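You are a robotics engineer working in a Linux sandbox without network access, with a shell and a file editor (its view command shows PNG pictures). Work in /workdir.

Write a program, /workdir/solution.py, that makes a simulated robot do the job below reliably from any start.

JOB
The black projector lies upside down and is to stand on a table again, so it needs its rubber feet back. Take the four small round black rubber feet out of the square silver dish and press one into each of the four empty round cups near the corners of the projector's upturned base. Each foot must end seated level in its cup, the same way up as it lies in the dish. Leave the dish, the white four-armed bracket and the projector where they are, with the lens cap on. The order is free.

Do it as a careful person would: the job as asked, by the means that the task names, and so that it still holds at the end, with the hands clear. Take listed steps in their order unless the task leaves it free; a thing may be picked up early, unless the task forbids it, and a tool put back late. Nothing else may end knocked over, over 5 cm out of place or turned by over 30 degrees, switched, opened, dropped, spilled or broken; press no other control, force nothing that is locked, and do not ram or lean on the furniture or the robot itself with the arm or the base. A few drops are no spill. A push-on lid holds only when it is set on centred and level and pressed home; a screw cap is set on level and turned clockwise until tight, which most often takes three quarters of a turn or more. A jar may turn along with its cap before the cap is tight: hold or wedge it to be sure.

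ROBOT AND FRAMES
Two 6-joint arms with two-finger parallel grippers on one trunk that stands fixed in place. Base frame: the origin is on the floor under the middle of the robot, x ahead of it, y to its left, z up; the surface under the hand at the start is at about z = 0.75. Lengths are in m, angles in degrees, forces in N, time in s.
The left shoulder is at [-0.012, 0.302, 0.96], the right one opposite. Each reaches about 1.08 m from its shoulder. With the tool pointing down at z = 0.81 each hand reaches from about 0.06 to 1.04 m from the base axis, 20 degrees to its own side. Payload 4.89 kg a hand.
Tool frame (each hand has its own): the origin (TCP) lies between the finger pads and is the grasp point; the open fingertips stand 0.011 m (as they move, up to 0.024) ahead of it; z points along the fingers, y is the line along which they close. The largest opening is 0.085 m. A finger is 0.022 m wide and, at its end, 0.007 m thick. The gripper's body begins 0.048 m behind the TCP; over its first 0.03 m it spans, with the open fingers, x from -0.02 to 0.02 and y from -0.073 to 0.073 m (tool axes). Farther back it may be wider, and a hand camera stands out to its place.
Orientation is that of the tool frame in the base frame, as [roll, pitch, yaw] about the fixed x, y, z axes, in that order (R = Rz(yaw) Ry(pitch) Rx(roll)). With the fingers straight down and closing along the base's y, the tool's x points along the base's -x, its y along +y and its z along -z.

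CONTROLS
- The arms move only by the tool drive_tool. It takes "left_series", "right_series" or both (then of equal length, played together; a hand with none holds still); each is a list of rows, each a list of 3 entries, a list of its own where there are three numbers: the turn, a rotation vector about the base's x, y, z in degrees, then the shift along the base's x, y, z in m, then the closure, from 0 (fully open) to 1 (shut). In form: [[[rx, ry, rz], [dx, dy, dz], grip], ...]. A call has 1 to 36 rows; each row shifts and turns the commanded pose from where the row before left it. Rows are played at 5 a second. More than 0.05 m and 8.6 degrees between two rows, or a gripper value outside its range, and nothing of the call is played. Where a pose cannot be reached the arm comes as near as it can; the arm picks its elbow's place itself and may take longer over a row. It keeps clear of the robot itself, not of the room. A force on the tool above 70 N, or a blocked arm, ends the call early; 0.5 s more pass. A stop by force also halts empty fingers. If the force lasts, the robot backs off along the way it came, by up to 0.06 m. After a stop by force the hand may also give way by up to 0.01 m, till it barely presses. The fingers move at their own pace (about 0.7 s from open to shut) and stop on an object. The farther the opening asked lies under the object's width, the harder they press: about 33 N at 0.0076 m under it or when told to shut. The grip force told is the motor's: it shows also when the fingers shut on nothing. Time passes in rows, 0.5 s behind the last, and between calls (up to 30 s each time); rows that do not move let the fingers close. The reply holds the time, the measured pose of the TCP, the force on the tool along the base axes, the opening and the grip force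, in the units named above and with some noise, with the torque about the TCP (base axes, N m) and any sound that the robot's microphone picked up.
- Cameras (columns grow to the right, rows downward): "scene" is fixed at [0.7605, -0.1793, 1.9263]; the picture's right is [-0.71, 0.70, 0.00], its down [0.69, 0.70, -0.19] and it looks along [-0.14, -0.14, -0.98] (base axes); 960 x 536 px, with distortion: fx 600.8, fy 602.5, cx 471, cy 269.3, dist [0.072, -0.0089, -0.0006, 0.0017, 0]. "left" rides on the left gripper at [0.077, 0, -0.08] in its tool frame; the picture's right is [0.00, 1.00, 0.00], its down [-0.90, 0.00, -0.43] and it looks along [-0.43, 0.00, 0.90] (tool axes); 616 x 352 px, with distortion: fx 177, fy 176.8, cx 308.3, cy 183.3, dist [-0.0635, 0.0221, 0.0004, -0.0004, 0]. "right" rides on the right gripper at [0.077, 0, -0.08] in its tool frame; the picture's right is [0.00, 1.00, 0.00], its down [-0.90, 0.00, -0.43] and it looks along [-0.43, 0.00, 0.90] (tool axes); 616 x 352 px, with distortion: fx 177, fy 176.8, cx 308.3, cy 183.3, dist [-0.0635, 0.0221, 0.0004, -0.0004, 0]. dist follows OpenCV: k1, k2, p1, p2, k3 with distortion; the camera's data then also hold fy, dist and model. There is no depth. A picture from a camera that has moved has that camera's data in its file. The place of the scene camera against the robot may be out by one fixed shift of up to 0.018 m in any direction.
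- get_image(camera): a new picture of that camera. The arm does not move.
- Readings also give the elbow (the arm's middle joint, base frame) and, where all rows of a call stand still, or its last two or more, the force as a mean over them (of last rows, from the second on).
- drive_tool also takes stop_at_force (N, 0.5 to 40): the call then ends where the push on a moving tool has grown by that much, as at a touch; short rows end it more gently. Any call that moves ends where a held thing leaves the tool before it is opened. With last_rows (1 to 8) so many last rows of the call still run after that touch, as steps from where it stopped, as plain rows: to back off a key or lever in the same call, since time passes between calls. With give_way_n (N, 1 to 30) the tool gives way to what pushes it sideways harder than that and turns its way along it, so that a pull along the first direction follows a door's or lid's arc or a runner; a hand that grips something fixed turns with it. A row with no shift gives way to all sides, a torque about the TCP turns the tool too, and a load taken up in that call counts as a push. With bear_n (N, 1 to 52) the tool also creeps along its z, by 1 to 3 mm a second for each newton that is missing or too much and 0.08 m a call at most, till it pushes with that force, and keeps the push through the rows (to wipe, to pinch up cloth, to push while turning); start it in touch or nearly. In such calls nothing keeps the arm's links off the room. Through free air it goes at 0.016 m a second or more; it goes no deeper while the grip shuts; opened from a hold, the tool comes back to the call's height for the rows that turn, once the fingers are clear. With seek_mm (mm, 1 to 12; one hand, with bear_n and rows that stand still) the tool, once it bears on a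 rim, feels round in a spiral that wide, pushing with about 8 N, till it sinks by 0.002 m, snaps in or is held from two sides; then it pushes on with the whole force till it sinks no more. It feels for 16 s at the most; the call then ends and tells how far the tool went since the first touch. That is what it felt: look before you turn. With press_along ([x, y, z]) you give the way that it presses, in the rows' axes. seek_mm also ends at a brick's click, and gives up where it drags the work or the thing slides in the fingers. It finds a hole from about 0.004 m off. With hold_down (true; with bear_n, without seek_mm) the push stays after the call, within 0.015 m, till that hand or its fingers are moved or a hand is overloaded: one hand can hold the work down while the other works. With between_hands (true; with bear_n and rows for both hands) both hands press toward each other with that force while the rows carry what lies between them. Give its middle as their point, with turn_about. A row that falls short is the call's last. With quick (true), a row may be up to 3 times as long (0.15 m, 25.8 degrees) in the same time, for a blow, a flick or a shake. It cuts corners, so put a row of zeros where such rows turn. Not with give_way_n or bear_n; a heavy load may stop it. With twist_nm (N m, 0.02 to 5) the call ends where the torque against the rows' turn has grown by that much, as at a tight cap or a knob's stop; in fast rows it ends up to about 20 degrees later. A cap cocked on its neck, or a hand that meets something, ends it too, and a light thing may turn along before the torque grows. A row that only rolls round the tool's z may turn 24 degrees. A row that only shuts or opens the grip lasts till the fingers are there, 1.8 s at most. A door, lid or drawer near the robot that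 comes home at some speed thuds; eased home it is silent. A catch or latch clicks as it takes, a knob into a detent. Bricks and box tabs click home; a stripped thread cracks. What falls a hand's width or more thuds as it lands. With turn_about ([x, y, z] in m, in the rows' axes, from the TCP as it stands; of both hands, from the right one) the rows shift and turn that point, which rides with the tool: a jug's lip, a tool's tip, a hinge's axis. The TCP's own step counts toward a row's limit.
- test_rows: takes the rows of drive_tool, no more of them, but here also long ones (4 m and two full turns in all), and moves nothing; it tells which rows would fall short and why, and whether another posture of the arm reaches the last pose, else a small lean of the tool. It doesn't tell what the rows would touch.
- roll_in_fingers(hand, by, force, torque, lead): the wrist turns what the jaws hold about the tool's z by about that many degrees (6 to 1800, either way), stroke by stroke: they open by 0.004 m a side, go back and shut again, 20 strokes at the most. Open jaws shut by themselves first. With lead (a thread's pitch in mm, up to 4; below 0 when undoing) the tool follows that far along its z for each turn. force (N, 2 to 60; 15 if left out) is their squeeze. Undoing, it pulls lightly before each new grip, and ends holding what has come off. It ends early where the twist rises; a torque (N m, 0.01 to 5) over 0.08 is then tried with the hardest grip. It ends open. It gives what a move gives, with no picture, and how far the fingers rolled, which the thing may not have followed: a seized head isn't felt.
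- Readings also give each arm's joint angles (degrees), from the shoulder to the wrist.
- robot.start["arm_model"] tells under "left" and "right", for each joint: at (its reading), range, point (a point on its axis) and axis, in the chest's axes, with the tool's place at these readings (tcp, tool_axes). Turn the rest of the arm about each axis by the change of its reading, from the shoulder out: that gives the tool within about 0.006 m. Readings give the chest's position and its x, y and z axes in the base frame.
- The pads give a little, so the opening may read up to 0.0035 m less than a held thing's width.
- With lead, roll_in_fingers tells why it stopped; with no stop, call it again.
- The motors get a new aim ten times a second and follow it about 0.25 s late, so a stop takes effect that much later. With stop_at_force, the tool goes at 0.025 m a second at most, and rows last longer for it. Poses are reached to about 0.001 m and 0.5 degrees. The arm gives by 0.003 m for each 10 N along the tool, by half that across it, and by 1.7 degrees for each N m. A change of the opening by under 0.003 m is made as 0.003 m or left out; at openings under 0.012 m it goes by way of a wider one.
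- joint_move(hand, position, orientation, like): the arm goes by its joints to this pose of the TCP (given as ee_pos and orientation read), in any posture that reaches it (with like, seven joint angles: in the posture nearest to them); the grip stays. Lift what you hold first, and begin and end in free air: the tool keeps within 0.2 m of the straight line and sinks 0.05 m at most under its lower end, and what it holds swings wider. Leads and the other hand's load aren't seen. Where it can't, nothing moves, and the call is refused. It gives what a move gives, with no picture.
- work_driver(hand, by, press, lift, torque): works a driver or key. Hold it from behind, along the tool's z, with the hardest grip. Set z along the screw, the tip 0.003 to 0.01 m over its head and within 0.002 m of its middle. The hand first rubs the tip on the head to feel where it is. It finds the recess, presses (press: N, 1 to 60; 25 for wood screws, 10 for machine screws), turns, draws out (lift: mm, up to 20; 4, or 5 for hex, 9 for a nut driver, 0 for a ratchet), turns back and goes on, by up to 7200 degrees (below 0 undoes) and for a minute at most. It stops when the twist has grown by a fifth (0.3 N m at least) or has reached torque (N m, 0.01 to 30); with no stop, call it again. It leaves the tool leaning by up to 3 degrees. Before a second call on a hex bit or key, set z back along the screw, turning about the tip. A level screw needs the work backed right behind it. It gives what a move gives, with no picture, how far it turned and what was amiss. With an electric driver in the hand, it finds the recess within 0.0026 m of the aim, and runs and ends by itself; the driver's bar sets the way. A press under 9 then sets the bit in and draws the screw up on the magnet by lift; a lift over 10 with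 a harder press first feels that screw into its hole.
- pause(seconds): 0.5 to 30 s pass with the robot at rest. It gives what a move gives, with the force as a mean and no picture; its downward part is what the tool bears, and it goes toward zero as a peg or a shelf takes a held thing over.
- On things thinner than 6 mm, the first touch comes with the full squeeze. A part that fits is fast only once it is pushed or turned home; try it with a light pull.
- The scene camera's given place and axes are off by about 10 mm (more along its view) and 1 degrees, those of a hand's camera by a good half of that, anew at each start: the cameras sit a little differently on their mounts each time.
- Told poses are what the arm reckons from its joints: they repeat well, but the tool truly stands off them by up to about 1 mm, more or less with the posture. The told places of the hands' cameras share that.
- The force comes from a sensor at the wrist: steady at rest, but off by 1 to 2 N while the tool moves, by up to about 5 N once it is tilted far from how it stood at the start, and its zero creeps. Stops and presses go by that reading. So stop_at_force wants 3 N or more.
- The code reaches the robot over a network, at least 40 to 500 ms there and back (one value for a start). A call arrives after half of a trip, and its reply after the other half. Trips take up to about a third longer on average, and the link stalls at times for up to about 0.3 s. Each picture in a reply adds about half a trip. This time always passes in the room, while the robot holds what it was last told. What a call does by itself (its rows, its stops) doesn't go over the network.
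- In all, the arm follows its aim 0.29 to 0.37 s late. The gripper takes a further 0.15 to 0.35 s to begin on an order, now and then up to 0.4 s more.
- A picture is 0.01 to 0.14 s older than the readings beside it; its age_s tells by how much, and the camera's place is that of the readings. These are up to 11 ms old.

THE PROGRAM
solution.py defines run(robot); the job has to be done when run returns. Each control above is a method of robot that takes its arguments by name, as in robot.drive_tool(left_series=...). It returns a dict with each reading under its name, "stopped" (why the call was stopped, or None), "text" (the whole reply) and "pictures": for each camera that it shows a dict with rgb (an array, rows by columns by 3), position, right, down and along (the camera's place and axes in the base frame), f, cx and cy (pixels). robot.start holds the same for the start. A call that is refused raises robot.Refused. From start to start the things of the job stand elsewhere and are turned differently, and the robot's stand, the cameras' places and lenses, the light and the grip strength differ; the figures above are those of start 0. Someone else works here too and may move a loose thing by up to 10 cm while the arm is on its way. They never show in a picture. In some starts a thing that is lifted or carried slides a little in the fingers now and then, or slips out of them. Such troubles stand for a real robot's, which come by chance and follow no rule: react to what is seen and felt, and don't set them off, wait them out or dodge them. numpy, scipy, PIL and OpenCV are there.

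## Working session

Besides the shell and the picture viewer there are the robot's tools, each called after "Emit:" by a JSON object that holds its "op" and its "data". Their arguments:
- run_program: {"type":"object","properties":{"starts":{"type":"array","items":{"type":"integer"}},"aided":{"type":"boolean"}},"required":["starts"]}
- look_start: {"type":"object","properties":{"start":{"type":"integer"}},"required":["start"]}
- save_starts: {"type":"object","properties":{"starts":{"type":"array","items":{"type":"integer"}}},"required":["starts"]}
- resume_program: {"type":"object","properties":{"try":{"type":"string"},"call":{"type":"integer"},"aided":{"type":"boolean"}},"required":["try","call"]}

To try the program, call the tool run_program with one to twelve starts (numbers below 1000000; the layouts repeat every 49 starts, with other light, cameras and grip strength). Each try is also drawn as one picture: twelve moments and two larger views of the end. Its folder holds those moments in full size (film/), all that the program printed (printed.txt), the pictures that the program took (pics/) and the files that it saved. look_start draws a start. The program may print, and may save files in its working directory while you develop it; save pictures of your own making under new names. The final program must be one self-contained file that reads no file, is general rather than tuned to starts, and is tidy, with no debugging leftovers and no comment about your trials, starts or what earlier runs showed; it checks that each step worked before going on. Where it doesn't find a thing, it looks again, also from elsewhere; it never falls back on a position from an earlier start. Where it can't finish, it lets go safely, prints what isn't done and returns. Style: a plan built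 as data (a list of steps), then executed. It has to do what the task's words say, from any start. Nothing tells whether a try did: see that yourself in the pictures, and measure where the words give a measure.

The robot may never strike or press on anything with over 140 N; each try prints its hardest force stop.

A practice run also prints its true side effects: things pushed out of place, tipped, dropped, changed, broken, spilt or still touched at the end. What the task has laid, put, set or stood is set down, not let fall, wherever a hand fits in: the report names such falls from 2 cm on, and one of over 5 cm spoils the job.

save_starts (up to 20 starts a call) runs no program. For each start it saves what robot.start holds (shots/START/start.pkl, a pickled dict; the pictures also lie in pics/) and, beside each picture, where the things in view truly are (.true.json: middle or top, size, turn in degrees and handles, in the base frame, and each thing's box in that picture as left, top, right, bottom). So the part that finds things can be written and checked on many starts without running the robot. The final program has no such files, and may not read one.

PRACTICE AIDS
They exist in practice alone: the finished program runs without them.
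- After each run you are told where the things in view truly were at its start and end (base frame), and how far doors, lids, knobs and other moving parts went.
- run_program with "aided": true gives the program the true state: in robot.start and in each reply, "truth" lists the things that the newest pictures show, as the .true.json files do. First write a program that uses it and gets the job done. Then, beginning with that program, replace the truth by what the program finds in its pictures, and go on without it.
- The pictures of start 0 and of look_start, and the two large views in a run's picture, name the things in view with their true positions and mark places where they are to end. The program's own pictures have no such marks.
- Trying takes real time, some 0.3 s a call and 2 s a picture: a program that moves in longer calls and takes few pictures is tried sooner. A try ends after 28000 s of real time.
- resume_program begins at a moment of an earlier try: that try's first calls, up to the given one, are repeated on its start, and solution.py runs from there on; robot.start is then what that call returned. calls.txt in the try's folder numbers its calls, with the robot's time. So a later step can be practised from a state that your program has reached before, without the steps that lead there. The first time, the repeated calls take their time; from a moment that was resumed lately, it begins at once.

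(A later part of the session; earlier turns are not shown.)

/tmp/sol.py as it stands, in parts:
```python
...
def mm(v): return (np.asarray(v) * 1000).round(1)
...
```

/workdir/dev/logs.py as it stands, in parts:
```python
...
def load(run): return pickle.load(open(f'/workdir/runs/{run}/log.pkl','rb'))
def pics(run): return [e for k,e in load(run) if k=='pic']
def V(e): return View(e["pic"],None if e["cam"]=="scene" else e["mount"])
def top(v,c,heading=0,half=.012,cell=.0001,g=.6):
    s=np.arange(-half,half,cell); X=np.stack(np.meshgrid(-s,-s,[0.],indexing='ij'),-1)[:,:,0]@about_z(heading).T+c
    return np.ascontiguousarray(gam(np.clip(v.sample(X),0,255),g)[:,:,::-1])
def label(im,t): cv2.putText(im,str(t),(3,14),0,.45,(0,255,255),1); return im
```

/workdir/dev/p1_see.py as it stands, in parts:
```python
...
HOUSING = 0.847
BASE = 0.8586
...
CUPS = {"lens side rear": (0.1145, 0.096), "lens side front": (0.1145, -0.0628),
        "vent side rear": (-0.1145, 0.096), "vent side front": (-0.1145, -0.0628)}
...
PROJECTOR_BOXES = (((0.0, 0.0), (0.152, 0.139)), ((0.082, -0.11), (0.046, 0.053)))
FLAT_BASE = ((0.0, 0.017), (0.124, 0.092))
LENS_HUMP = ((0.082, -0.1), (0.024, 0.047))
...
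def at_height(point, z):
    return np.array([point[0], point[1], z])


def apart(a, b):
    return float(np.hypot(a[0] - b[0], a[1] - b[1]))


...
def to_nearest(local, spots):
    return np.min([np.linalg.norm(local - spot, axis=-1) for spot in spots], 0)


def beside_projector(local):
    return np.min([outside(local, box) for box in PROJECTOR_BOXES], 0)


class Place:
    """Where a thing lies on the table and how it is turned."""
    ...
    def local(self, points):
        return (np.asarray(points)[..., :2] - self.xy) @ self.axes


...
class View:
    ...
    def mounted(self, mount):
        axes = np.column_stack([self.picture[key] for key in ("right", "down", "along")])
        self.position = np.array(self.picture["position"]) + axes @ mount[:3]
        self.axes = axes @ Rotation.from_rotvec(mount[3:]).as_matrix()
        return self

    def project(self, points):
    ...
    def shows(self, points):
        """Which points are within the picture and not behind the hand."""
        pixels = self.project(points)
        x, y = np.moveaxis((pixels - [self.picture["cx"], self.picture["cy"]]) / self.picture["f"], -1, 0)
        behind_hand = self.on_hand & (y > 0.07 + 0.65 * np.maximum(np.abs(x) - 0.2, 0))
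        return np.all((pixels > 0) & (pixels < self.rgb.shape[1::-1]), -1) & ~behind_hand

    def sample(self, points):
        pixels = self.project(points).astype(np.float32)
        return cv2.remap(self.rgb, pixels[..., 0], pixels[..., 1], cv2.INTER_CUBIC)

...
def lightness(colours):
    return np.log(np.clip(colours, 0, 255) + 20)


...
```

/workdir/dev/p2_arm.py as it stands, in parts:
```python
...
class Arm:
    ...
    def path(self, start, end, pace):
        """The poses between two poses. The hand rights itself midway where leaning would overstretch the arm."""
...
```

```bash
cd /workdir; cat dev/hook.py dev/logs.py dev/build.sh dev/tr.sh dev/sumrun.sh dev/t_bench.py dev/tests.py; cat /tmp/ed.py; ls runs | tail -30; df -h . | tail -1
```

```text
# ---- development only
import pickle, sys
np.set_printoptions(precision=4, suppress=True, linewidth=200)
LOG, TRUE = [], {'now': [], 'all': {}}
def dbg(*a): LOG.append(('say', ' '.join(map(str, a))))
def mm(v): return (np.asarray(v) * 1000).round(1)
def _named(n): return [t for t in TRUE['now'] if n in t['name']]
def _near(n, p, key='centre'):
    T = _named(n)
    return min(T, key=lambda t: np.linalg.norm(np.array(t[key]) - p)) if T else None
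def tdish(d):
    t = TRUE['all'].get('screw dish')
    return None if not t or d is None else (mm(d.xy - t['centre'][:2]).tolist(), d.yaw)
def tproj(d):
    t = TRUE['all'].get('projector')
    return d and (t and (mm(d.xy - t['centre'][:2]).tolist(), round((d.yaw - t['yaw'] + 180) % 360 - 180, 1)) or 'found')
def tfoot(p):
    t = _near('rubber foot', p); return t and mm(p - t['centre']).tolist()
def tcup(p):
    t = _near('foot cup', p, 'top'); return t and mm(p - t['top'])[:2].tolist()
def theld(arm, fresh=False):
    if fresh and TRUE['all']: arm.look()
    t = _near('rubber foot', arm.measured())
    return t and (mm(about_z(arm.heading).T @ (t['centre'] - arm.measured())).tolist(), t['tilt'])
def tseat(p):
    t, c = _near('rubber foot', p), _near('foot cup', p, 'top')
    return t and c and (mm(np.array(t['centre']) - c['top']).tolist(), t['tilt'])
def tall(arm=None):
    if arm and TRUE['all']: arm.look()
    return [(t['centre'], t['tilt']) for t in _named('rubber foot')]
EV = {'n': 0}
def _event():
    t = TRUE['all'].get('projector')
    if not t: return None
    EV.setdefault('plan', TESTS.get(min(KEYS, key=lambda k: apart(KEYS[k], t['centre']) + abs((KEYS[k][2] - t['yaw'] + 180) % 360 - 180) / 1000), {}))
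    return EV['plan'].get(EV['n'])
def _done(): dbg('TEST', EV['plan'].pop(EV['n']))
def dbg_fetch(job):
    EV['n'] += 1
    if _event() == 'flip':
        _done(); job.turn_over(job.foot_in_dish(LEAN))
def dbg_miss(job):
    if isinstance(_event(), tuple):
        d = about_z(job.arm.heading) @ [_event()[0] / 1000, _event()[1] / 1000, 0]; _done(); return d
    return 0
def dbg_drop(job, points, climb, via):
    e, arm = _event(), job.arm
    if not isinstance(e, str) or points[0] is not climb or arm.point[2] > 0.8: return
    top = at_height(climb, CARRY_OVER_BASE); h = lambda p: arm.heading_at(p, arm.swing_at(arm.point, arm.heading))
    if e in ('high', 'edge', 'via'): arm.move(top)
    if e == 'mid': arm.move(at_height(climb, 0.82))
    if e == 'edge':
        for p in np.linspace(top, via, 60):
            if beside_projector(job.projector.local(p)) == 0: break
        arm.move(p, h(p))
    if e == 'via': arm.move(via, h(via))
    _done()
    job.robot.drive_tool(**{arm.side + '_series': [[[0, 0, 0], [0, 0, 0], g] for g in (OPEN, OPEN, OPEN, PINCH, PINCH)]})
    arm.move()
class TimeUp(Exception): pass
class Spy:
    def __init__(s, r): s._r = r; s.last = r.start; s._note(r.start)
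    def __getattr__(s, k): return getattr(s._r, k)
    def _note(s, L):
        if 'truth' in L:
            TRUE['now'] = L['truth']; TRUE['all'].update({t['name']: t for t in L['truth']})
    def drive_tool(s, **k):
        s.last = s._r.drive_tool(**k)
        if s.last['clock'] > LIMIT: raise TimeUp
        heard = [x for x in s.last if 'sound' in x or 'heard' in x or 'microphone' in x]
        if heard: dbg('SOUND', [(x, s.last[x]) for x in heard], s.last['clock'])
        return s.last
    def get_image(s, camera):
        L = s._r.get_image(camera=camera); s._note(L)
        f = sys._getframe(1); names = []
        while f and len(names) < 4: names.append(f.f_code.co_name); f = f.f_back
        arm = sys._getframe(1).f_locals.get('self')
        if 'theld' not in names and 'tall' not in names:
            LOG.append(('pic', dict(where=names, cam=camera, pic=L['pictures'][camera], truth=L.get('truth'), mount=getattr(arm, 'mount', np.zeros(6)),
                                    point=arm.measured() if hasattr(arm, 'measured') else None, heading=getattr(arm, 'heading', None), tilt=getattr(arm, 'tilt', None), grip=getattr(arm, 'grip', None), clock=s.last.get('clock'))))
        return L
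_run = run
def run(robot):
    try: _run(Spy(robot))
    except TimeUp: pass
    except Exception: import traceback; dbg('CRASH', traceback.format_exc()); sys.stdout.write('CRASH')
    finally:
        pickle.dump(LOG, open('log.pkl', 'wb')); open('dbg.txt', 'w').write('\n'.join(e for k, e in LOG if k == 'say') + '\n')
def dbg_forced(): return any(k == 'say' and e.startswith('TEST (') and e.endswith('1)') and e.count(',') == 2 for k, e in LOG[-3:])
import sys,pickle; sys.path[:0]=['/tmp','/workdir/dev']
from sol import *; from view import grid,gam,crop
def load(run): return pickle.load(open(f'/workdir/runs/{run}/log.pkl','rb'))
def pics(run): return [e for k,e in load(run) if k=='pic']
def V(e): return View(e["pic"],None if e["cam"]=="scene" else e["mount"])
def top(v,c,heading=0,half=.012,cell=.0001,g=.6):
    s=np.arange(-half,half,cell); X=np.stack(np.meshgrid(-s,-s,[0.],indexing='ij'),-1)[:,:,0]@about_z(heading).T+c
    return np.ascontiguousarray(gam(np.clip(v.sample(X),0,255),g)[:,:,::-1])
def label(im,t): cv2.putText(im,str(t),(3,14),0,.45,(0,255,255),1); return im
#!/bin/bash
# build.sh dev | final
cd /workdir/dev
if [ "$1" = final ]; then cat p1_see.py p2_arm.py p3_job.py | grep -v '#dbg$' > ../solution.py
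else cat p1_see.py p2_arm.py p3_job.py keys.py tests.py hook.py > ../solution.py; fi
cat p1_see.py p2_arm.py p3_job.py keys.py tests.py hook.py > /tmp/sol.py
python3 -m py_compile ../solution.py && wc -l ../solution.py
#!/bin/bash
# tr.sh NNN_startS from count width: the story of a try from its first trouble on
grep -v "dish score\|^  cup\|^projector\|^dish\|  cal\|level\|^moved\|  held\|^== \|unsettled\|released\|pressed\|  bench\|\] 0\.0[0-9]* \[\]$" /workdir/runs/$1/dbg.txt | sed -E 's/np.float64//g; s/(\.[0-9][0-9])[0-9]{8,}/\1/g; s/\(\[[0-9., -]*, 0\.868\], 0\),? ?//g; s/\(\[[0-9., -]*, 0\.756\], 0\),? ?/d /g; s/the commanded pose is now the measured one//; s/ +/ /g' | sed -n '/^STOP\|^TROUBLE/,$p' | cut -c1-${4:-150} | sed -n "${2:-1},+${3:-40}p"
#!/bin/bash
# sumrun.sh NNN pattern
for d in /workdir/runs/$1_start*; do echo "--- $(basename $d)"; grep -E "$2" $d/dbg.txt | cut -c1-${3:-200}; done
import sys,pickle,json,glob; sys.path[:0]=['/tmp','/workdir/dev']
import sol; from sol import *
sol.FOOT_SWINGS=(12,)+tuple(range(20,310,10))
class R:
    def __init__(s,n): s.start=pickle.load(open(f'/workdir/shots/{n}/start.pkl','rb'))
def job(n):
    j=Job(R(n)); T={}
    for f in glob.glob(f'/workdir/shots/{n}/pics/*.true.json'):
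        d=json.load(open(f)); d=d if isinstance(d,list) else next(v for v in d.values() if isinstance(v,list))
        T.update({t['name']:t for t in d})
    j.dish=Place(T['screw dish']['centre'],T['screw dish']['yaw']); j.projector=Place(T['projector']['centre'],T['projector']['yaw']); j.T=T
    return j
if __name__=='__main__':
    j=job(13); a=j.arms[1]
    print('hit', [round(a.clearance(np.array([.638,0,.798]),a.heading_at([.638,0],s),5,j.projector),3) for s in range(20,310,40)], j.way_to_foot(a,np.array([.638,0,.75]),5.0))
    for n in range(40):
        j=job(n); j.share_out(); used=set(a.side[0] for a in j.shares.values()); out=[]
        for a in j.arms:
            c,h=j.way_to_foot(a,j.dish.point((0,0),DISH_FLOOR),69,-8)
            if a.side[0] in used and c>1.0: out.append('%s %.1f/%d'%(a.side[0],c,a.swing_at(j.dish.xy,h)))
        if out: print(n,used,out,[round(j.way_to_foot(a,j.dish.point((0,0),DISH_FLOOR),69,-8)[0],1) for a in j.arms], (j.projector.xy-j.dish.xy).round(2))
TESTS = {}
LIMIT = 2200
def sub(s,a,b):
    assert s.count(a)==1,(s.count(a),a); return s.replace(a,b)
def between(s,a,b,new):
    assert s.count(a)==1,(s.count(a),a); i=s.index(a); j=s.index(b,i); return s[:i]+new+s[j:]
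028_start1
029_start1
029_start2
029_start4
030_start1
030_start2
031_start14
031_start15
031_start17
031_start18
031_start19
031_start20
031_start21
031_start22
031_start23
031_start25
031_start26
031_start27
032_start0
032_start1
032_start10
032_start11
032_start12
032_start16
032_start21
032_start32
032_start4
032_start6
032_start7
032_start8
/dev/vda        252G   15G   67G  19% /
```

```bash
cd /workdir; dev/build.sh dev >/dev/null; cat > /tmp/t1.py <<'E'
import sys; sys.path[:0]=['/workdir/dev']
from logs import *
import glob,os
out={}
for d in sorted(glob.glob('/workdir/runs/032_start*'))+[f'/workdir/runs/031_start{n}' for n in (14,21,23,26)]:
    run=os.path.basename(d); P=pics(run)
    keep=[e for e in P if e['cam']=='scene' or 'find' in e['where']]
    pickle.dump(keep,open(f'/tmp/ref_{run}.pkl','wb'))
    s=''
    for e in keep:
        kind='S' if e['cam']=='scene' else ('P' if 'find_projector' in e['where'] else 'D')+e['cam'][0]
        T=[t for t in (e['truth'] or []) if 'rubber foot' in t['name']]
        dish=[t for t in (e['truth'] or []) if t['name']=='screw dish']
        stray=[t for t in T if abs(t['centre'][2]-.868)>.0015 and abs(t['centre'][2]-.756)>.0005]
        s+=kind+('*' if stray else '')+' '
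    print(run,s)
E
python3 /tmp/t1.py
```

```text
032_start0 S Pr Dr Pr Dr Pr Dr Pr* Dr* Pr* Dr* Pr* Dr* Pr* Dr* Pr* Dr* S* S* S* S* Pr* Dr* S* Pr* Dr* S* Pr* Dr* S* Pr* Dr* 
032_start1 S Pl Dl Pl Dl Pl Dl Pl Dl Pl Dl S 
032_start10 S Pl Dl Pl Dl Pl Dl Pl Dl Pl Dl S 
032_start11 S Pl Dl Pl Dl Pl Dl Pl Dl Pl Dl Pl Dl S 
032_start12 S Pl Dl Pl Dl Pl Dl Pl Dl Pl Dl S 
032_start16 S Pl Dl Pr Dr Pr Dr Pl Dl Pl Dl Pl* Dl Pr* Pl* Dl* Pl* Dl* Pl* Dl* Pl* Dl* Pl* Dl* Pl* Dl* Pl* Dl* Pl* Dl* Pl* Dl* Pl* Dl* S* 
032_start21 S Pl Dl Pl Dl Pl Dl Pl Dl Pl Dl S 
032_start32 S Pl Pl Dl Pl Dl Pl Dl Pl Dl Pl Dl S 
032_start4 S Pr Dr Pr Dr Pr Dr Pr Dr Pr Dr Pr Dr Pr Dr Pr Dr Pr Dr S Pr Dr Pr Dr Pr Dr Pr Dr Pr Dr S 
032_start6 S Pl Dl Pr Dr Pr Dr Pr Dr Pl Dl Pl Dl S 
032_start7 S Pl Pl Dl Pl Dl Pl* Dl Pl* Dl Pl* Dl Pl* Dl S* Pl Dl S* Pl Dl S* Pl Dl S* S* S* Pl Dl S* S* Pl Dl Pl Dl Pl Dl Pl Pl Dl S* 
032_start8 S Pr Dr Pr Dr Pr* Dr* Pr* Dr* Pr* Dr* Pr* Dr* Pr* Dr* Pr* Dr* Pr* Dr* Pr* Dr* Pr* Dr* Pr* Dr* S* S* S* S* S* Pr* Dr* S* Pr* Dr* Pr* Dr* S* 
031_start14 S Pl Dl Pl Dl Pl Dl Pl Dl Pl Dl Pl Dl S* Pl* Dl* S* Pl* Dl* Pl* Dl* Pl* Dl* Pl* Dl* Pl* Dl* Pl* Dl* Pl* Dl* S* 
031_start21 S Pl Dl Pl Dl Pl* Dl* Pl* Dl* Pl* Dl* Pl* Dl* Pl* Dl* Pl* Dl* Pl* Dl* S* S* Pl Dl Pl Dl Pl Dl Pl Dl S 
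031_start23 S Pl Dl Pl Dl Pl Dl Pl* Dl* Pl* Dl* Pl* S 
031_start26 S Pr Dr Pr Pr Dr Pr Dr Pr Dr Pr Dr Pr S 
```

```bash
cd /workdir; cat > /tmp/t2.py <<'E'
import sys; sys.path[:0]=['/workdir/dev']
from logs import *
def ref(run): return pickle.load(open(f'/tmp/ref_{run}.pkl','rb'))
def kind(e): return 'S' if e['cam']=='scene' else ('P' if 'find_projector' in e['where'] else 'D')+e['cam'][0]
def strays(e): return [t for t in (e['truth'] or []) if 'rubber foot' in t['name'] and abs(t['centre'][2]-.868)>.0015 and abs(t['centre'][2]-.756)>.0005]
if __name__=='__main__':
  ims=[]
  for run,k,i0,i1 in (('032_start0','Pr',2,3),('032_start4','Pr',1,5),('032_start8','Pr',1,2),('032_start16','Pl',1,3),('032_start7','Pl',2,3),('031_start21','Pl',1,2)):
    R=[e for e in ref(run) if kind(e)==k]; a,b=R[i0],R[i1]
    va,vb=V(a).mounted(b['mount']),V(b)
    pr=[t for t in ref(run)[0]['truth'] if t['name']=='projector'][0]
    c=at_height(pr['centre'],BASE)
    A,B=(top(v,c,0,.17,.001,1.0).astype(np.float32) for v in (va,vb))
    D=cv2.GaussianBlur(lightness(B)-lightness(A),(0,0),1.5)
    print(run,mm(b['point']-a['point']),round(b['heading']-a['heading'],2),[(t['centre'],t['tilt']) for t in strays(b)],a['clock'],b['clock'])
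    ims+= [label(gam(B,.6),run), np.uint8(np.clip(128+D*500,0,255))]
  cv2.imwrite('/tmp/a.png',np.vstack([np.hstack(ims[i:i+4]) for i in range(0,len(ims),4)]))
E
python3 /tmp/t2.py
```

```text
032_start0 [-2.5 -0.3 -1.3] 0.0 [([0.58, -0.323, 0.862], 0)] 182.8 244.2
032_start4 [7.3 2.  0.2] 0.12 [] 46.8 436.8
032_start8 [-4.9  3.4 -1. ] 0.28 [([0.925, -0.244, 0.861], 180)] 46.9 105.0
032_start16 [ 3.7 -3.4  1.3] 0.1 [([0.514, -0.239, 0.862], 0)] 224.4 391.5
032_start7 [-4.2  3.4  1.7] 0.37 [([0.549, 0.286, 0.862], 0)] 50.4 106.5
031_start21 [-9.4 -0.4  0.7] -0.26 [([0.602, 0.034, 0.757], 0)] 42.6 91.8
```

View /tmp/a.png

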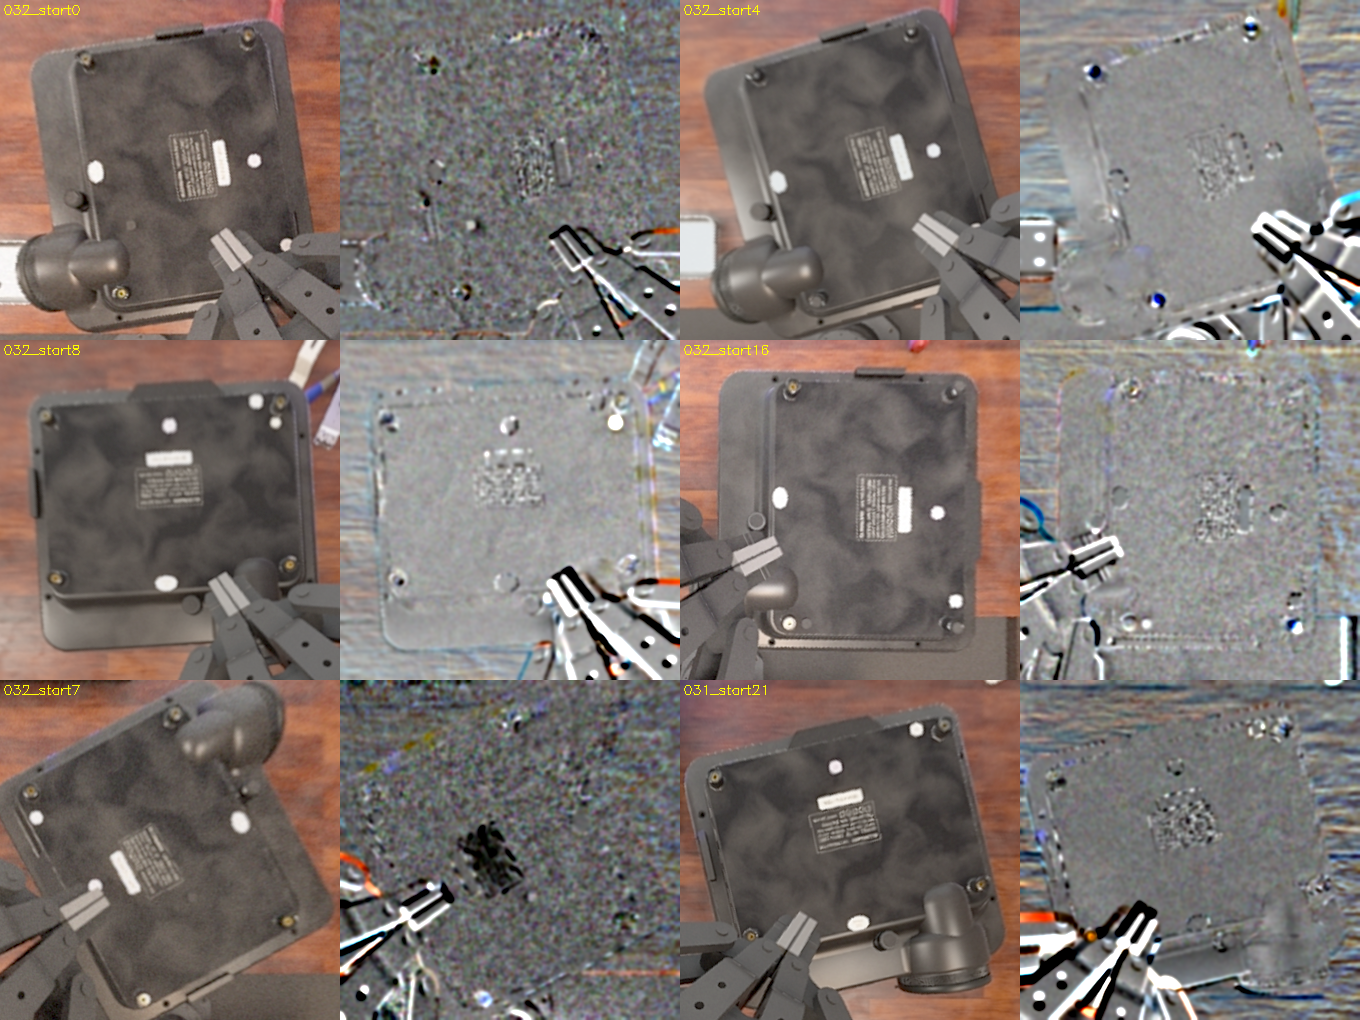

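```bash
cd /workdir; cat > /tmp/t3.py <<'E'
import sys; sys.path[:0]=['/workdir/dev']
from logs import *
import glob,os
data=[]
for d in sorted(glob.glob('/workdir/runs/032_start*')+glob.glob('/workdir/runs/031_start*')):
    run=os.path.basename(d); P=pics(run)
    pr=None; n=0
    for i,e in enumerate(P):
        for t in e['truth'] or []:
            if t['name']=='projector': pr=t
        if e['cam']=='scene' or not e['truth']: continue
        if e['where'][1] in('regrip',) or ('inspect' in e['where'] or '<listcomp>' in e['where']) and e['point'][2]>.86:
            e=dict(e,run=run,pr=pr,i=i); data.append(e); n+=1
    print(run,n,end='; ')
pickle.dump(data,open('/tmp/plat.pkl','wb')); print(len(data))
import collections; print(collections.Counter(tuple(e['where']) for e in data))
E
python3 /tmp/t3.py; ls -la /tmp/plat.pkl
```

```text
031_start14 72; 031_start15 4; 031_start17 4; 031_start18 4; 031_start19 4; 031_start20 4; 031_start21 88; 031_start22 4; 031_start23 4; 031_start25 4; 031_start26 4; 031_start27 4; 032_start0 241; 032_start1 4; 032_start10 4; 032_start11 4; 032_start12 4; 032_start16 57; 032_start21 4; 032_start32 4; 032_start4 77; 032_start6 4; 032_start7 235; 032_start8 268; 1106
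Counter({('look', 'look_from_near', 'inspect', 'search'): 1015, ('look', 'regrip', 'execute', 'run'): 91})
-rw-r--r-- 1 agent agent 722737896 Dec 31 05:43 /tmp/plat.pkl
```

```bash
cd /workdir; cat > /tmp/t4.py <<'E'
import sys; sys.path[:0]=['/workdir/dev']
from logs import *
data=pickle.load(open('/tmp/plat.pkl','rb'))
ims=[]; seen=collections.Counter()
for e in data:
    v=V(e)
    for t in e['truth']:
        c=np.array(t['centre'])
        if 'rubber foot' in t['name'] and .84<c[2]<.866 and v.shows(c):
            d=apart(c,v.position); key=(e['run'],tuple(c.round(2)),int(d/.03),e['where'][1]=='regrip')
            if key[3]: key=(e['run'],1)
            seen[key]+=1
            if seen[key]>1 or d>.2: continue
            u=v.project(c); x,y=int(u[0]),int(u[1])
            im=np.pad(e['pic']['rgb'],((30,30),(30,30),(0,0)))[y+30-20:y+30+20,x+30-20:x+30+20]
            im=cv2.resize(np.ascontiguousarray(gam(im,.7)[:,:,::-1]),(120,120),interpolation=cv2.INTER_CUBIC)
            ims.append(label(im,'%s d%d %s'%(e['run'][9:],d*1000,t['tilt'])))
print(len(ims))
ims=ims[:88]; ims+=[0*ims[0]]*(-len(ims)%11)
cv2.imwrite('/tmp/a.png',np.vstack([np.hstack(ims[i:i+11]) for i in range(0,len(ims),11)]))
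E
python3 /tmp/t4.py
```

```text
Traceback (most recent call last):
  File "/tmp/t4.py", line 8, in <module>
    c=np.array(t['centre'])
               ~^^^^^^^^^^
KeyError: 'centre'
```

View /tmp/a.png

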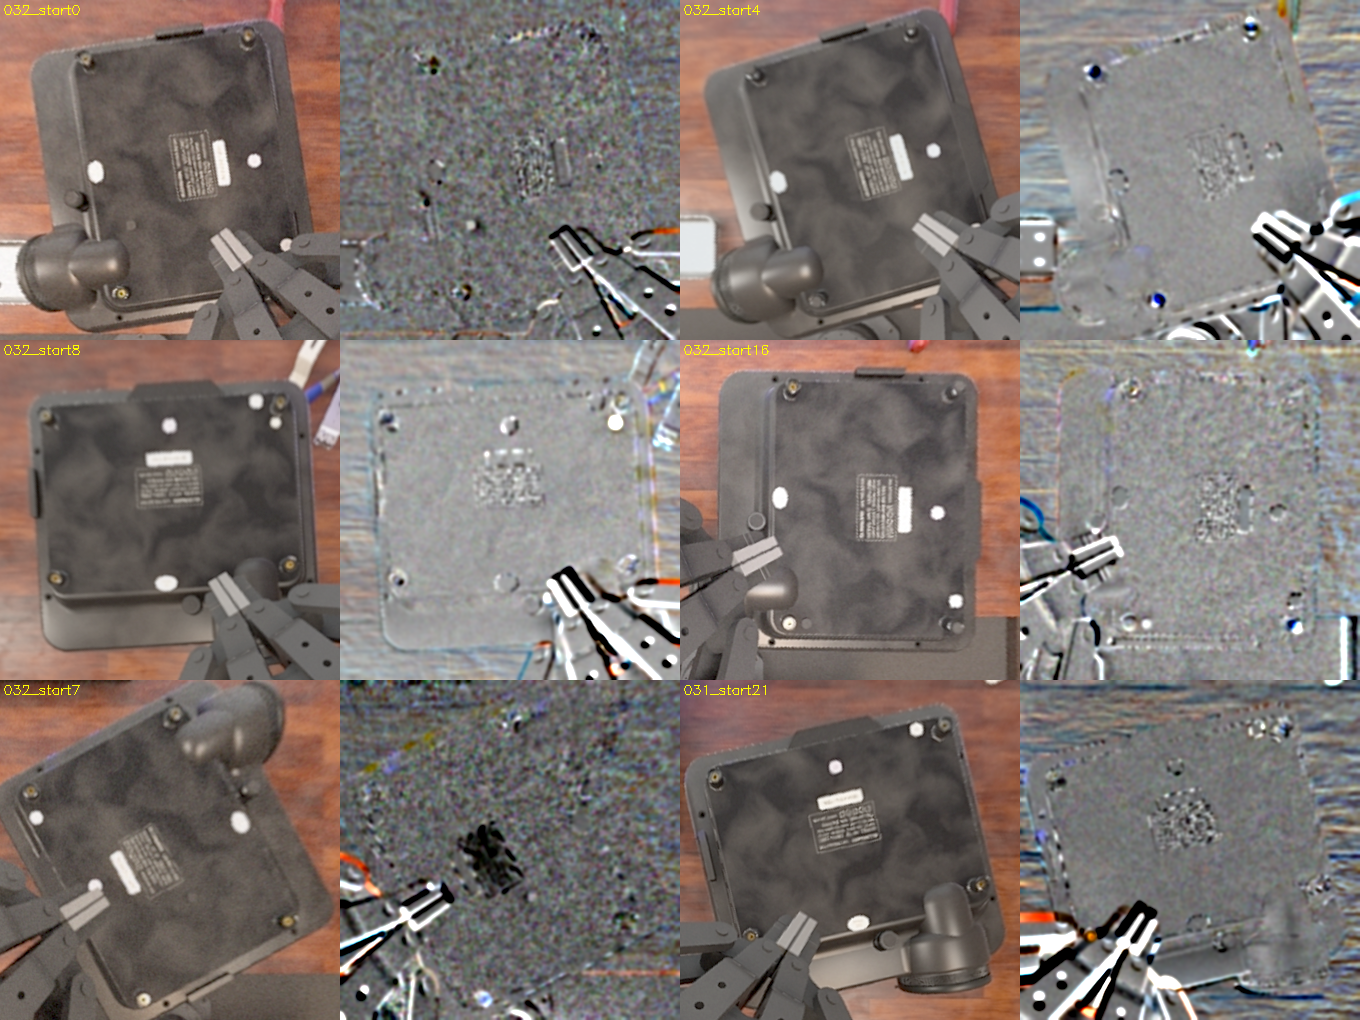

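```bash
cd /workdir; sed -i "s/c=np.array(t\['centre'\])/c=np.array(t.get('centre',[0,0,0]))/" /tmp/t4.py; python3 /tmp/t4.py
```

```text
62
```

View /tmp/a.png

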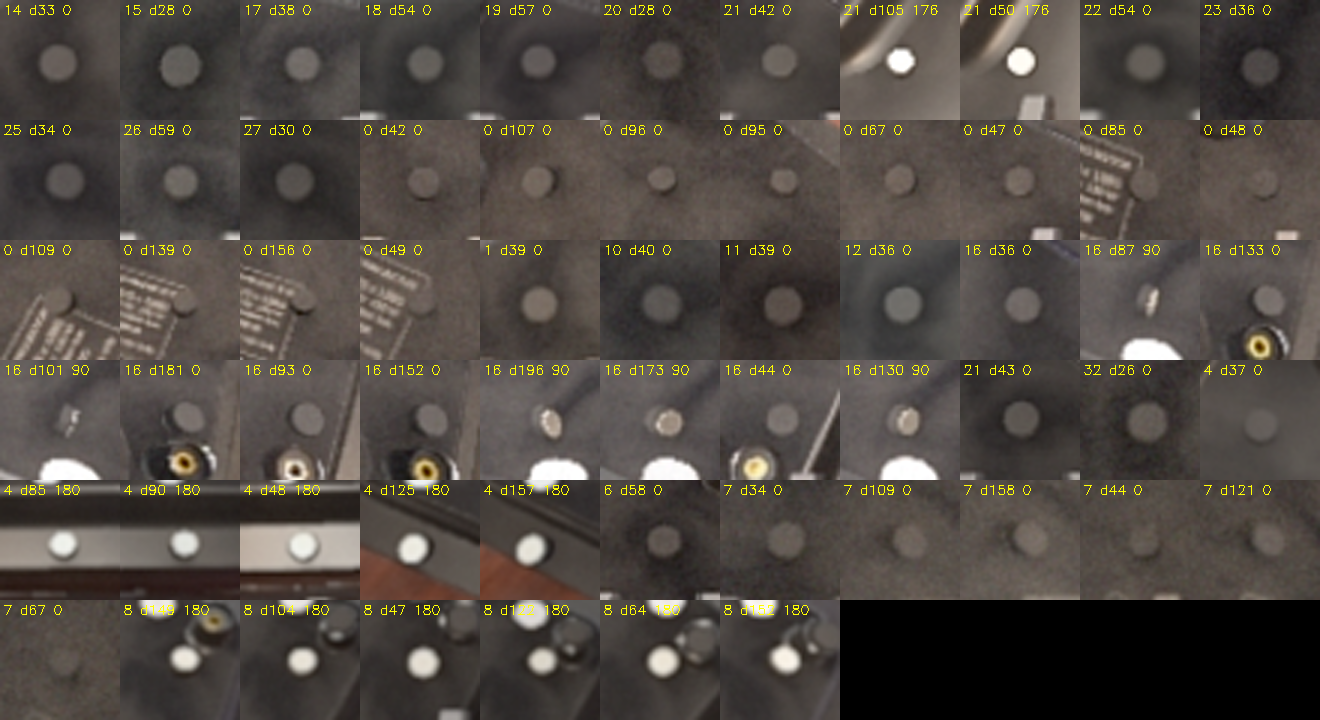

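```bash
cd /workdir; cat > /tmp/t5.py <<'E'
import sys; sys.path[:0]=['/workdir/dev']
from logs import *
import glob,os,re
rows=[]
for d in sorted(glob.glob('/workdir/runs/0[123]*_start*')):
    run=os.path.basename(d)
    if run[:3] in('010','020','021','022','024','025','027','028','029','030') or not os.path.exists(d+'/log.pkl'): continue
    try: L=load(run)
    except Exception as x: continue
    pr=dish=None; pend=None; known=[]
    for it in L:
        if not isinstance(it,tuple): break
        k,e=it
        if k=='say':
            if e.startswith('TEST'): pend='T'
            elif ('STOP' in e or 'TROUBLE' in e) and ('slip' in e or 'left the' in e or 'no longer' in e): pend=pend or 'S'
            continue
        if not isinstance(e,dict) or not e.get('truth'): continue
        for t in e['truth']:
            if t['name']=='projector': pr=Place(t['centre'],t['yaw'])
            if t['name']=='screw dish': dish=Place(t['centre'],t['yaw'])
        for t in e['truth']:
            if 'rubber foot' in t['name'] and 'centre' in t and pend and pr and dish:
                c=np.array(t['centre']); l=pr.local(c)
                home=abs(c[2]-.756)<.001 and np.abs(np.abs(dish.local(c))-.018).max()<.004 and t['tilt']==0
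                if home or (abs(c[2]-.868)<.002 and to_nearest(l,CUPS.values())<.003) or any(np.linalg.norm(c-q)<.003 for q in known): continue
                known.append(c); print(run,pend,'z',c[2],'tilt',t['tilt'],'local',mm(l).round(),'wall',mm(beside_projector(l)).round(),'dish',mm(np.abs(dish.local(c)).max()).round()); pend=None
E
python3 /tmp/t5.py
```

```text
011_start16 S z 0.851 tilt 142 local [ 29. -91.] wall 0.0 dish 143.0
011_start16 S z 0.758 tilt 15 local [  54. -198.] wall 35.0 dish 35.0
011_start8 S z 0.862 tilt 0 local [-89.  55.] wall 0.0 dish 312.0
014_start8 S z 0.847 tilt 174 local [ -94. -118.] wall 0.0 dish 139.0
015_start0 S z 0.862 tilt 0 local [-89. -38.] wall 0.0 dish 207.0
017_start10 T z 0.869 tilt 36 local [118.  97.] wall 0.0 dish 418.0
017_start10 T z 0.846 tilt 6 local [ -40. -126.] wall 0.0 dish 160.0
017_start10 S z 0.88 tilt 1 local [-139.  -72.] wall 0.0 dish 227.0
017_start11 T z 0.757 tilt 0 local [   2. -320.] wall 161.0 dish 20.0
017_start11 S z 0.862 tilt 0 local [48. -4.] wall 0.0 dish 289.0
017_start11 S z 0.862 tilt 0 local [42. 70.] wall 0.0 dish 355.0
017_start12 T z 0.869 tilt 36 local [113.  99.] wall 0.0 dish 298.0
017_start12 T z 0.752 tilt 180 local [ -11. -206.] wall 63.0 dish 66.0
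017_start6 T z 0.776 tilt 64 local [ -33. -319.] wall 171.0 dish 20.0
017_start7 T z 0.753 tilt 0 local [-214. -230.] wall 111.0 dish 51.0
017_start7 S z 0.88 tilt 0 local [105. -40.] wall 0.0 dish 365.0
017_start7 T z 0.862 tilt 0 local [-51.   7.] wall 0.0 dish 336.0
017_start7 S z 0.879 tilt 1 local [-92. -52.] wall 0.0 dish 265.0
017_start7 S z 0.862 tilt 0 local [-12.  31.] wall 0.0 dish 375.0
017_start9 T z 0.756 tilt 180 local [-266. -128.] wall 114.0 dish 34.0
018_start12 T z 0.869 tilt 34 local [113.  99.] wall 0.0 dish 298.0
018_start12 T z 0.87 tilt 48 local [114. -61.] wall 0.0 dish 196.0
018_start12 T z 0.864 tilt 49 local [103. -63.] wall 0.0 dish 185.0
018_start12 T z 0.869 tilt 38 local [-110.   95.] wall 0.0 dish 380.0
018_start12 S z 0.864 tilt 39 local [104. -65.] wall 0.0 dish 186.0
018_start13 T z 0.879 tilt 1 local [ 85. -62.] wall 0.0 dish 316.0
018_start13 T z 0.88 tilt 2 local [-109.  -82.] wall 0.0 dish 127.0
018_start13 T z 0.883 tilt 28 local [-113.  -64.] wall 0.0 dish 128.0
018_start13 S z 0.756 tilt 0 local [-206. -197.] wall 79.0 dish 3.0
018_start6 T z 0.88 tilt 0 local [132. -83.] wall 0.0 dish 281.0
018_start6 T z 0.878 tilt 0 local [-127.   70.] wall 0.0 dish 377.0
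018_start6 T z 0.879 tilt 0 local [-129.  -87.] wall 0.0 dish 223.0
018_start6 T z 0.882 tilt 26 local [-113.  -62.] wall 0.0 dish 251.0
018_start6 S z 0.941 tilt 154 local [-88. -67.] wall 0.0 dish 251.0
018_start9 T z 0.882 tilt 27 local [112.  96.] wall 0.0 dish 463.0
018_start9 T z 0.879 tilt 0 local [-88. 107.] wall 0.0 dish 302.0
018_start9 T z 0.864 tilt 90 local [-100.   95.] wall 0.0 dish 286.0
018_start9 T z 0.871 tilt 0 local [-117.  -66.] wall 0.0 dish 179.0
019_start0 S z 0.862 tilt 0 local [99. 65.] wall 0.0 dish 339.0
019_start0 S z 0.879 tilt 3 local [ 91. -47.] wall 0.0 dish 225.0
019_start10 S z 0.862 tilt 0 local [-56.   6.] wall 0.0 dish 285.0
019_start10 S z 0.88 tilt 4 local [-136.  -81.] wall 0.0 dish 226.0
019_start10 S z 0.879 tilt 1 local [-125.   71.] wall 0.0 dish 327.0
019_start12 T z 0.879 tilt 0 local [ 87. -64.] wall 0.0 dish 167.0
019_start12 T z 0.879 tilt 0 local [-143.  101.] wall 0.0 dish 398.0
019_start12 T z 0.879 tilt 0 local [-135.  -45.] wall 0.0 dish 260.0
019_start6 T z 0.879 tilt 0 local [132. -83.] wall 0.0 dish 281.0
019_start6 T z 0.879 tilt 0 local [-124.   69.] wall 0.0 dish 377.0
019_start6 T z 0.88 tilt 1 local [-127.  -88.] wall 0.0 dish 222.0
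019_start8 S z 0.753 tilt 0 local [ -75. -201.] wall 62.0 dish 57.0
019_start8 S z 0.878 tilt 0 local [-92.  79.] wall 0.0 dish 336.0
019_start8 S z 0.753 tilt 0 local [ -89. -181.] wall 42.0 dish 83.0
019_start8 S z 0.755 tilt 76 local [ -58. -208.] wall 69.0 dish 56.0
023_start1 T z 0.752 tilt 180 local [ -49. -284.] wall 145.0 dish 69.0
023_start1 T z 0.753 tilt 0 local [ -21. -272.] wall 122.0 dish 80.0
023_start1 T z 0.755 tilt 90 local [-105. -145.] wall 6.0 dish 211.0
023_start1 S z 0.879 tilt 1 local [-101.  -36.] wall 0.0 dish 318.0
023_start1 S z 0.757 tilt 0 local [ -28. -347.] wall 195.0 dish 4.0
023_start13 T z 0.757 tilt 0 local [-205. -203.] wall 83.0 dish 7.0
023_start13 T z 0.752 tilt 180 local [-164. -131.] wall 12.0 dish 58.0
023_start13 T z 0.879 tilt 0 local [87. 92.] wall 0.0 dish 363.0
023_start14 T z 0.757 tilt 0 local [ -60. -281.] wall 142.0 dish 34.0
023_start14 T z 0.757 tilt 0 local [ -14. -332.] wall 176.0 dish 34.0
023_start14 T z 0.757 tilt 0 local [ -61. -278.] wall 139.0 dish 35.0
023_start14 S z 0.757 tilt 14 local [ -60. -274.] wall 135.0 dish 36.0
023_start14 S z 0.757 tilt 0 local [ -16. -328.] wall 173.0 dish 34.0
023_start3 T z 0.757 tilt 0 local [ -95. -195.] wall 56.0 dish 34.0
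023_start3 T z 0.756 tilt 180 local [ -52. -216.] wall 78.0 dish 33.0
023_start3 T z 0.756 tilt 180 local [ -55. -211.] wall 72.0 dish 33.0
031_start14 S z 0.772 tilt 0 local [ -31. -335.] wall 184.0 dish 18.0
031_start21 S z 0.757 tilt 0 local [  46. -265.] wall 102.0 dish 34.0
031_start21 S z 0.848 tilt 176 local [-108. -105.] wall 0.0 dish 221.0
031_start21 S z 0.755 tilt 90 local [ 156. -193.] wall 41.0 dish 117.0
031_start23 S z 0.87 tilt 43 local [116. -64.] wall 0.0 dish 365.0
032_start0 S z 0.862 tilt 0 local [ 50. -44.] wall 0.0 dish 222.0
032_start0 S z 0.862 tilt 0 local [-106.  -16.] wall 0.0 dish 226.0
032_start0 S z 0.862 tilt 0 local [-82. -44.] wall 0.0 dish 202.0
032_start16 S z 0.772 tilt 0 local [  36. -255.] wall 92.0 dish 19.0
032_start16 S z 0.862 tilt 0 local [115. -46.] wall 0.0 dish 189.0
032_start16 S z 0.864 tilt 90 local [-19. -56.] wall 0.0 dish 181.0
032_start4 S z 0.772 tilt 0 local [ -19. -303.] wall 151.0 dish 18.0
032_start7 S z 0.862 tilt 0 local [-50.   5.] wall 0.0 dish 336.0
032_start7 S z 0.755 tilt 55 local [ -30. -137.] wall 0.0 dish 220.0
032_start8 S z 0.861 tilt 180 local [108.  77.] wall 0.0 dish 345.0
032_start8 S z 0.757 tilt 0 local [ -85. -257.] wall 118.0 dish 31.0
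032_start8 S z 0.861 tilt 180 local [109.  83.] wall 0.0 dish 352.0
```

```bash
cd /workdir; cat > /tmp/t6.py <<'E'
import sys; sys.path[:0]=['/workdir/dev']
from logs import *
P=pics('032_start7'); out=[]
for i,e in enumerate(P):
    for t in e['truth'] or []:
        if 'rubber foot' in t['name'] and t.get('tilt')==55 and e['cam']!='scene':
            v=V(e); c=np.array(t['centre'])
            if v.shows(c): out.append((np.linalg.norm(v.position-c),i,c))
out.sort(key=lambda o:o[0]); print([(round(d,3),i) for d,i,c in out[:12]])
ims=[]
for d,i,c in out[:12:2]:
    e=P[i]; u=V(e).project(c); x,y=int(u[0]),int(u[1])
    im=np.pad(e['pic']['rgb'],((90,90),(90,90),(0,0)))[y+90-70:y+90+50,x+90-70:x+90+70]
    ims.append(label(cv2.resize(np.ascontiguousarray(gam(im,.6)[:,:,::-1]),None,fx=3,fy=3,interpolation=cv2.INTER_CUBIC),i))
cv2.imwrite('/tmp/a.png',np.vstack([np.hstack(ims[:3]),np.hstack(ims[3:6])]))
print([t for t in P[0]['truth'] if t['name']=='projector'])
E
python3 /tmp/t6.py
```

```text
[(np.float64(0.192), 102), (np.float64(0.196), 103), (np.float64(0.196), 63), (np.float64(0.215), 106), (np.float64(0.218), 105), (np.float64(0.224), 64), (np.float64(0.234), 104), (np.float64(0.249), 107)]Traceback (most recent call last):
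  File "/tmp/t6.py", line 15, in <module>
    cv2.imwrite('/tmp/a.png',np.vstack([np.hstack(ims[:3]),np.hstack(ims[3:6])]))
                             ~~~~~~~~~^^^^^^^^^^^^^^^^^^^^^^^^^^^^^^^^^^^^^^^^^^
    return _nx.concatenate(arrs, 0, dtype=dtype, casting=casting)
           ~~~~~~~~~~~~~~~^^^^^^^^^^^^^^^^^^^^^^^^^^^^^^^^^^^^^^^
ValueError: all the input array dimensions except for the concatenation axis must match exactly, but along dimension 1, the array at index 0 has size 1260 and the array at index 1 has size 420
```

```bash
cd /workdir; sed -i 's/out\[:12:2\]/out[:6]/' /tmp/t6.py; python3 /tmp/t6.py | tail -1 | cut -c1-400
```

```text
[{'name': 'projector', 'centre': [0.596, 0.305, 0.81], 'size': [0.32, 0.281, 0.12], 'yaw': 28.0, 'tilt': 0, 'foot_top_z': [0.75, 0.87]}]
```

View /tmp/a.png

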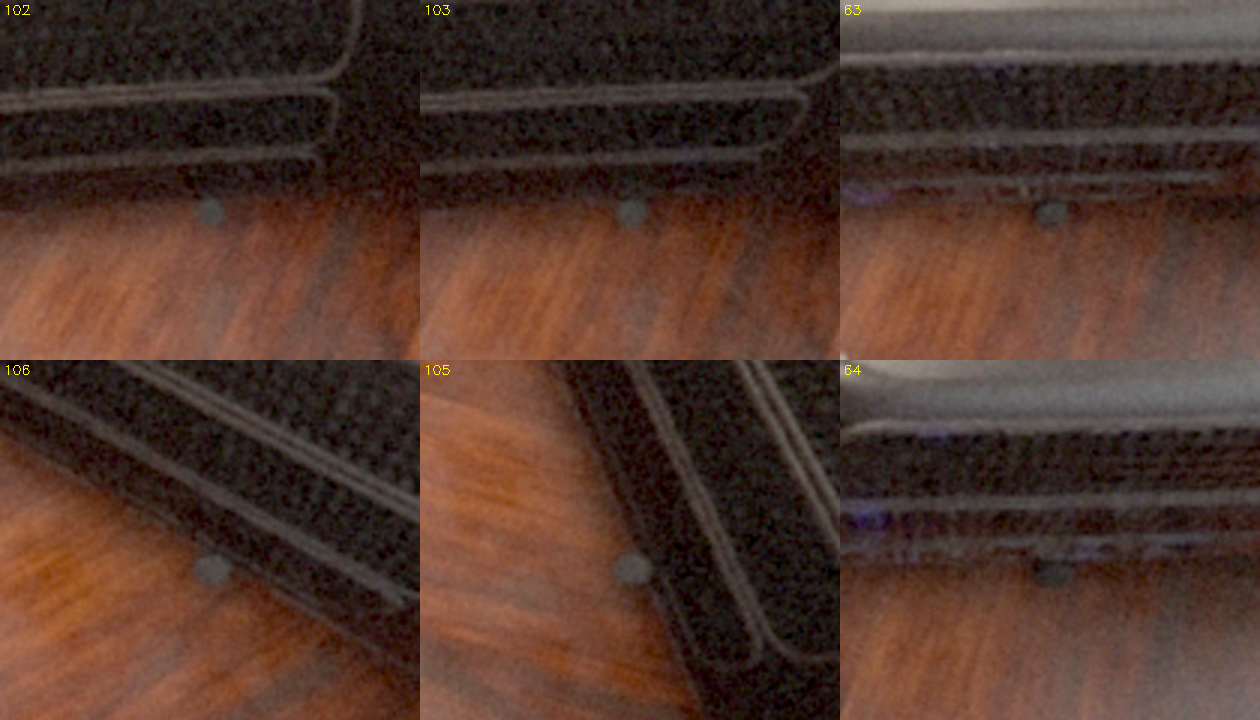

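```bash
cd /workdir; cat > /tmp/t7.py <<'E'
import sys; sys.path[:0]=['/workdir/dev']
from logs import *
data=[e for e in pickle.load(open('/tmp/plat.pkl','rb')) if e['run'] in('032_start8','032_start16','032_start4','031_start14','031_start21')]
cell=.0005; sx=np.arange(-.175,.175,cell); sy=np.arange(.16,-.175,-cell)
L=np.stack(np.meshgrid(sx,sy),-1)
ims=[]
for z in (BASE,HOUSING):
    acc=np.zeros(L.shape[:2]+(3,)); W=np.zeros(L.shape[:2])
    for e in data[::2]:
        pr=Place(e['pr']['centre'],e['pr']['yaw']); v=V(e)
        X=np.dstack([pr.xy+L@pr.axes.T,np.full(L.shape[:2],z)])
        d=np.linalg.norm(X[...,:2]-v.position[:2],axis=2)
        w=v.shows(X)*np.exp(-(d/.05)**2)
        if w.max()<1e-3: continue
        acc+=lightness(v.sample(X))*w[...,None]; W+=w
    im=np.exp(acc/(W[...,None]+1e-30))-20
    im=np.ascontiguousarray(gam(np.clip(im*1.6,0,255),.7)[:,:,::-1])
    for x in np.arange(-.16,.17,.02):
        c=int((x-sx[0])/cell); cv2.line(im,(c,0),(c,8),(0,255,255)); cv2.putText(im,'%d'%round(x*1000),(c-10,20),0,.3,(0,255,255))
        r=int((sy[0]-x)/cell); cv2.line(im,(0,r),(8,r),(0,255,255)); cv2.putText(im,'%d'%round(x*1000),(10,r+3),0,.3,(0,255,255))
    for (m,h),col in ((FLAT_BASE,(0,255,0)),(PROJECTOR_BOXES[0],(0,0,255)),(PROJECTOR_BOXES[1],(0,0,255)),(LENS_HUMP,(255,0,0))):
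        for a,b in itertools.product((-1,1),(-1,1)):
            cv2.drawMarker(im,(int((m[0]+a*h[0]-sx[0])/cell),int((sy[0]-m[1]-b*h[1])/cell)),col,0,12)
    ims.append(im)
cv2.imwrite('/tmp/a.png',np.hstack(ims))
E
python3 /tmp/t7.py
```

```text
(no output)
```

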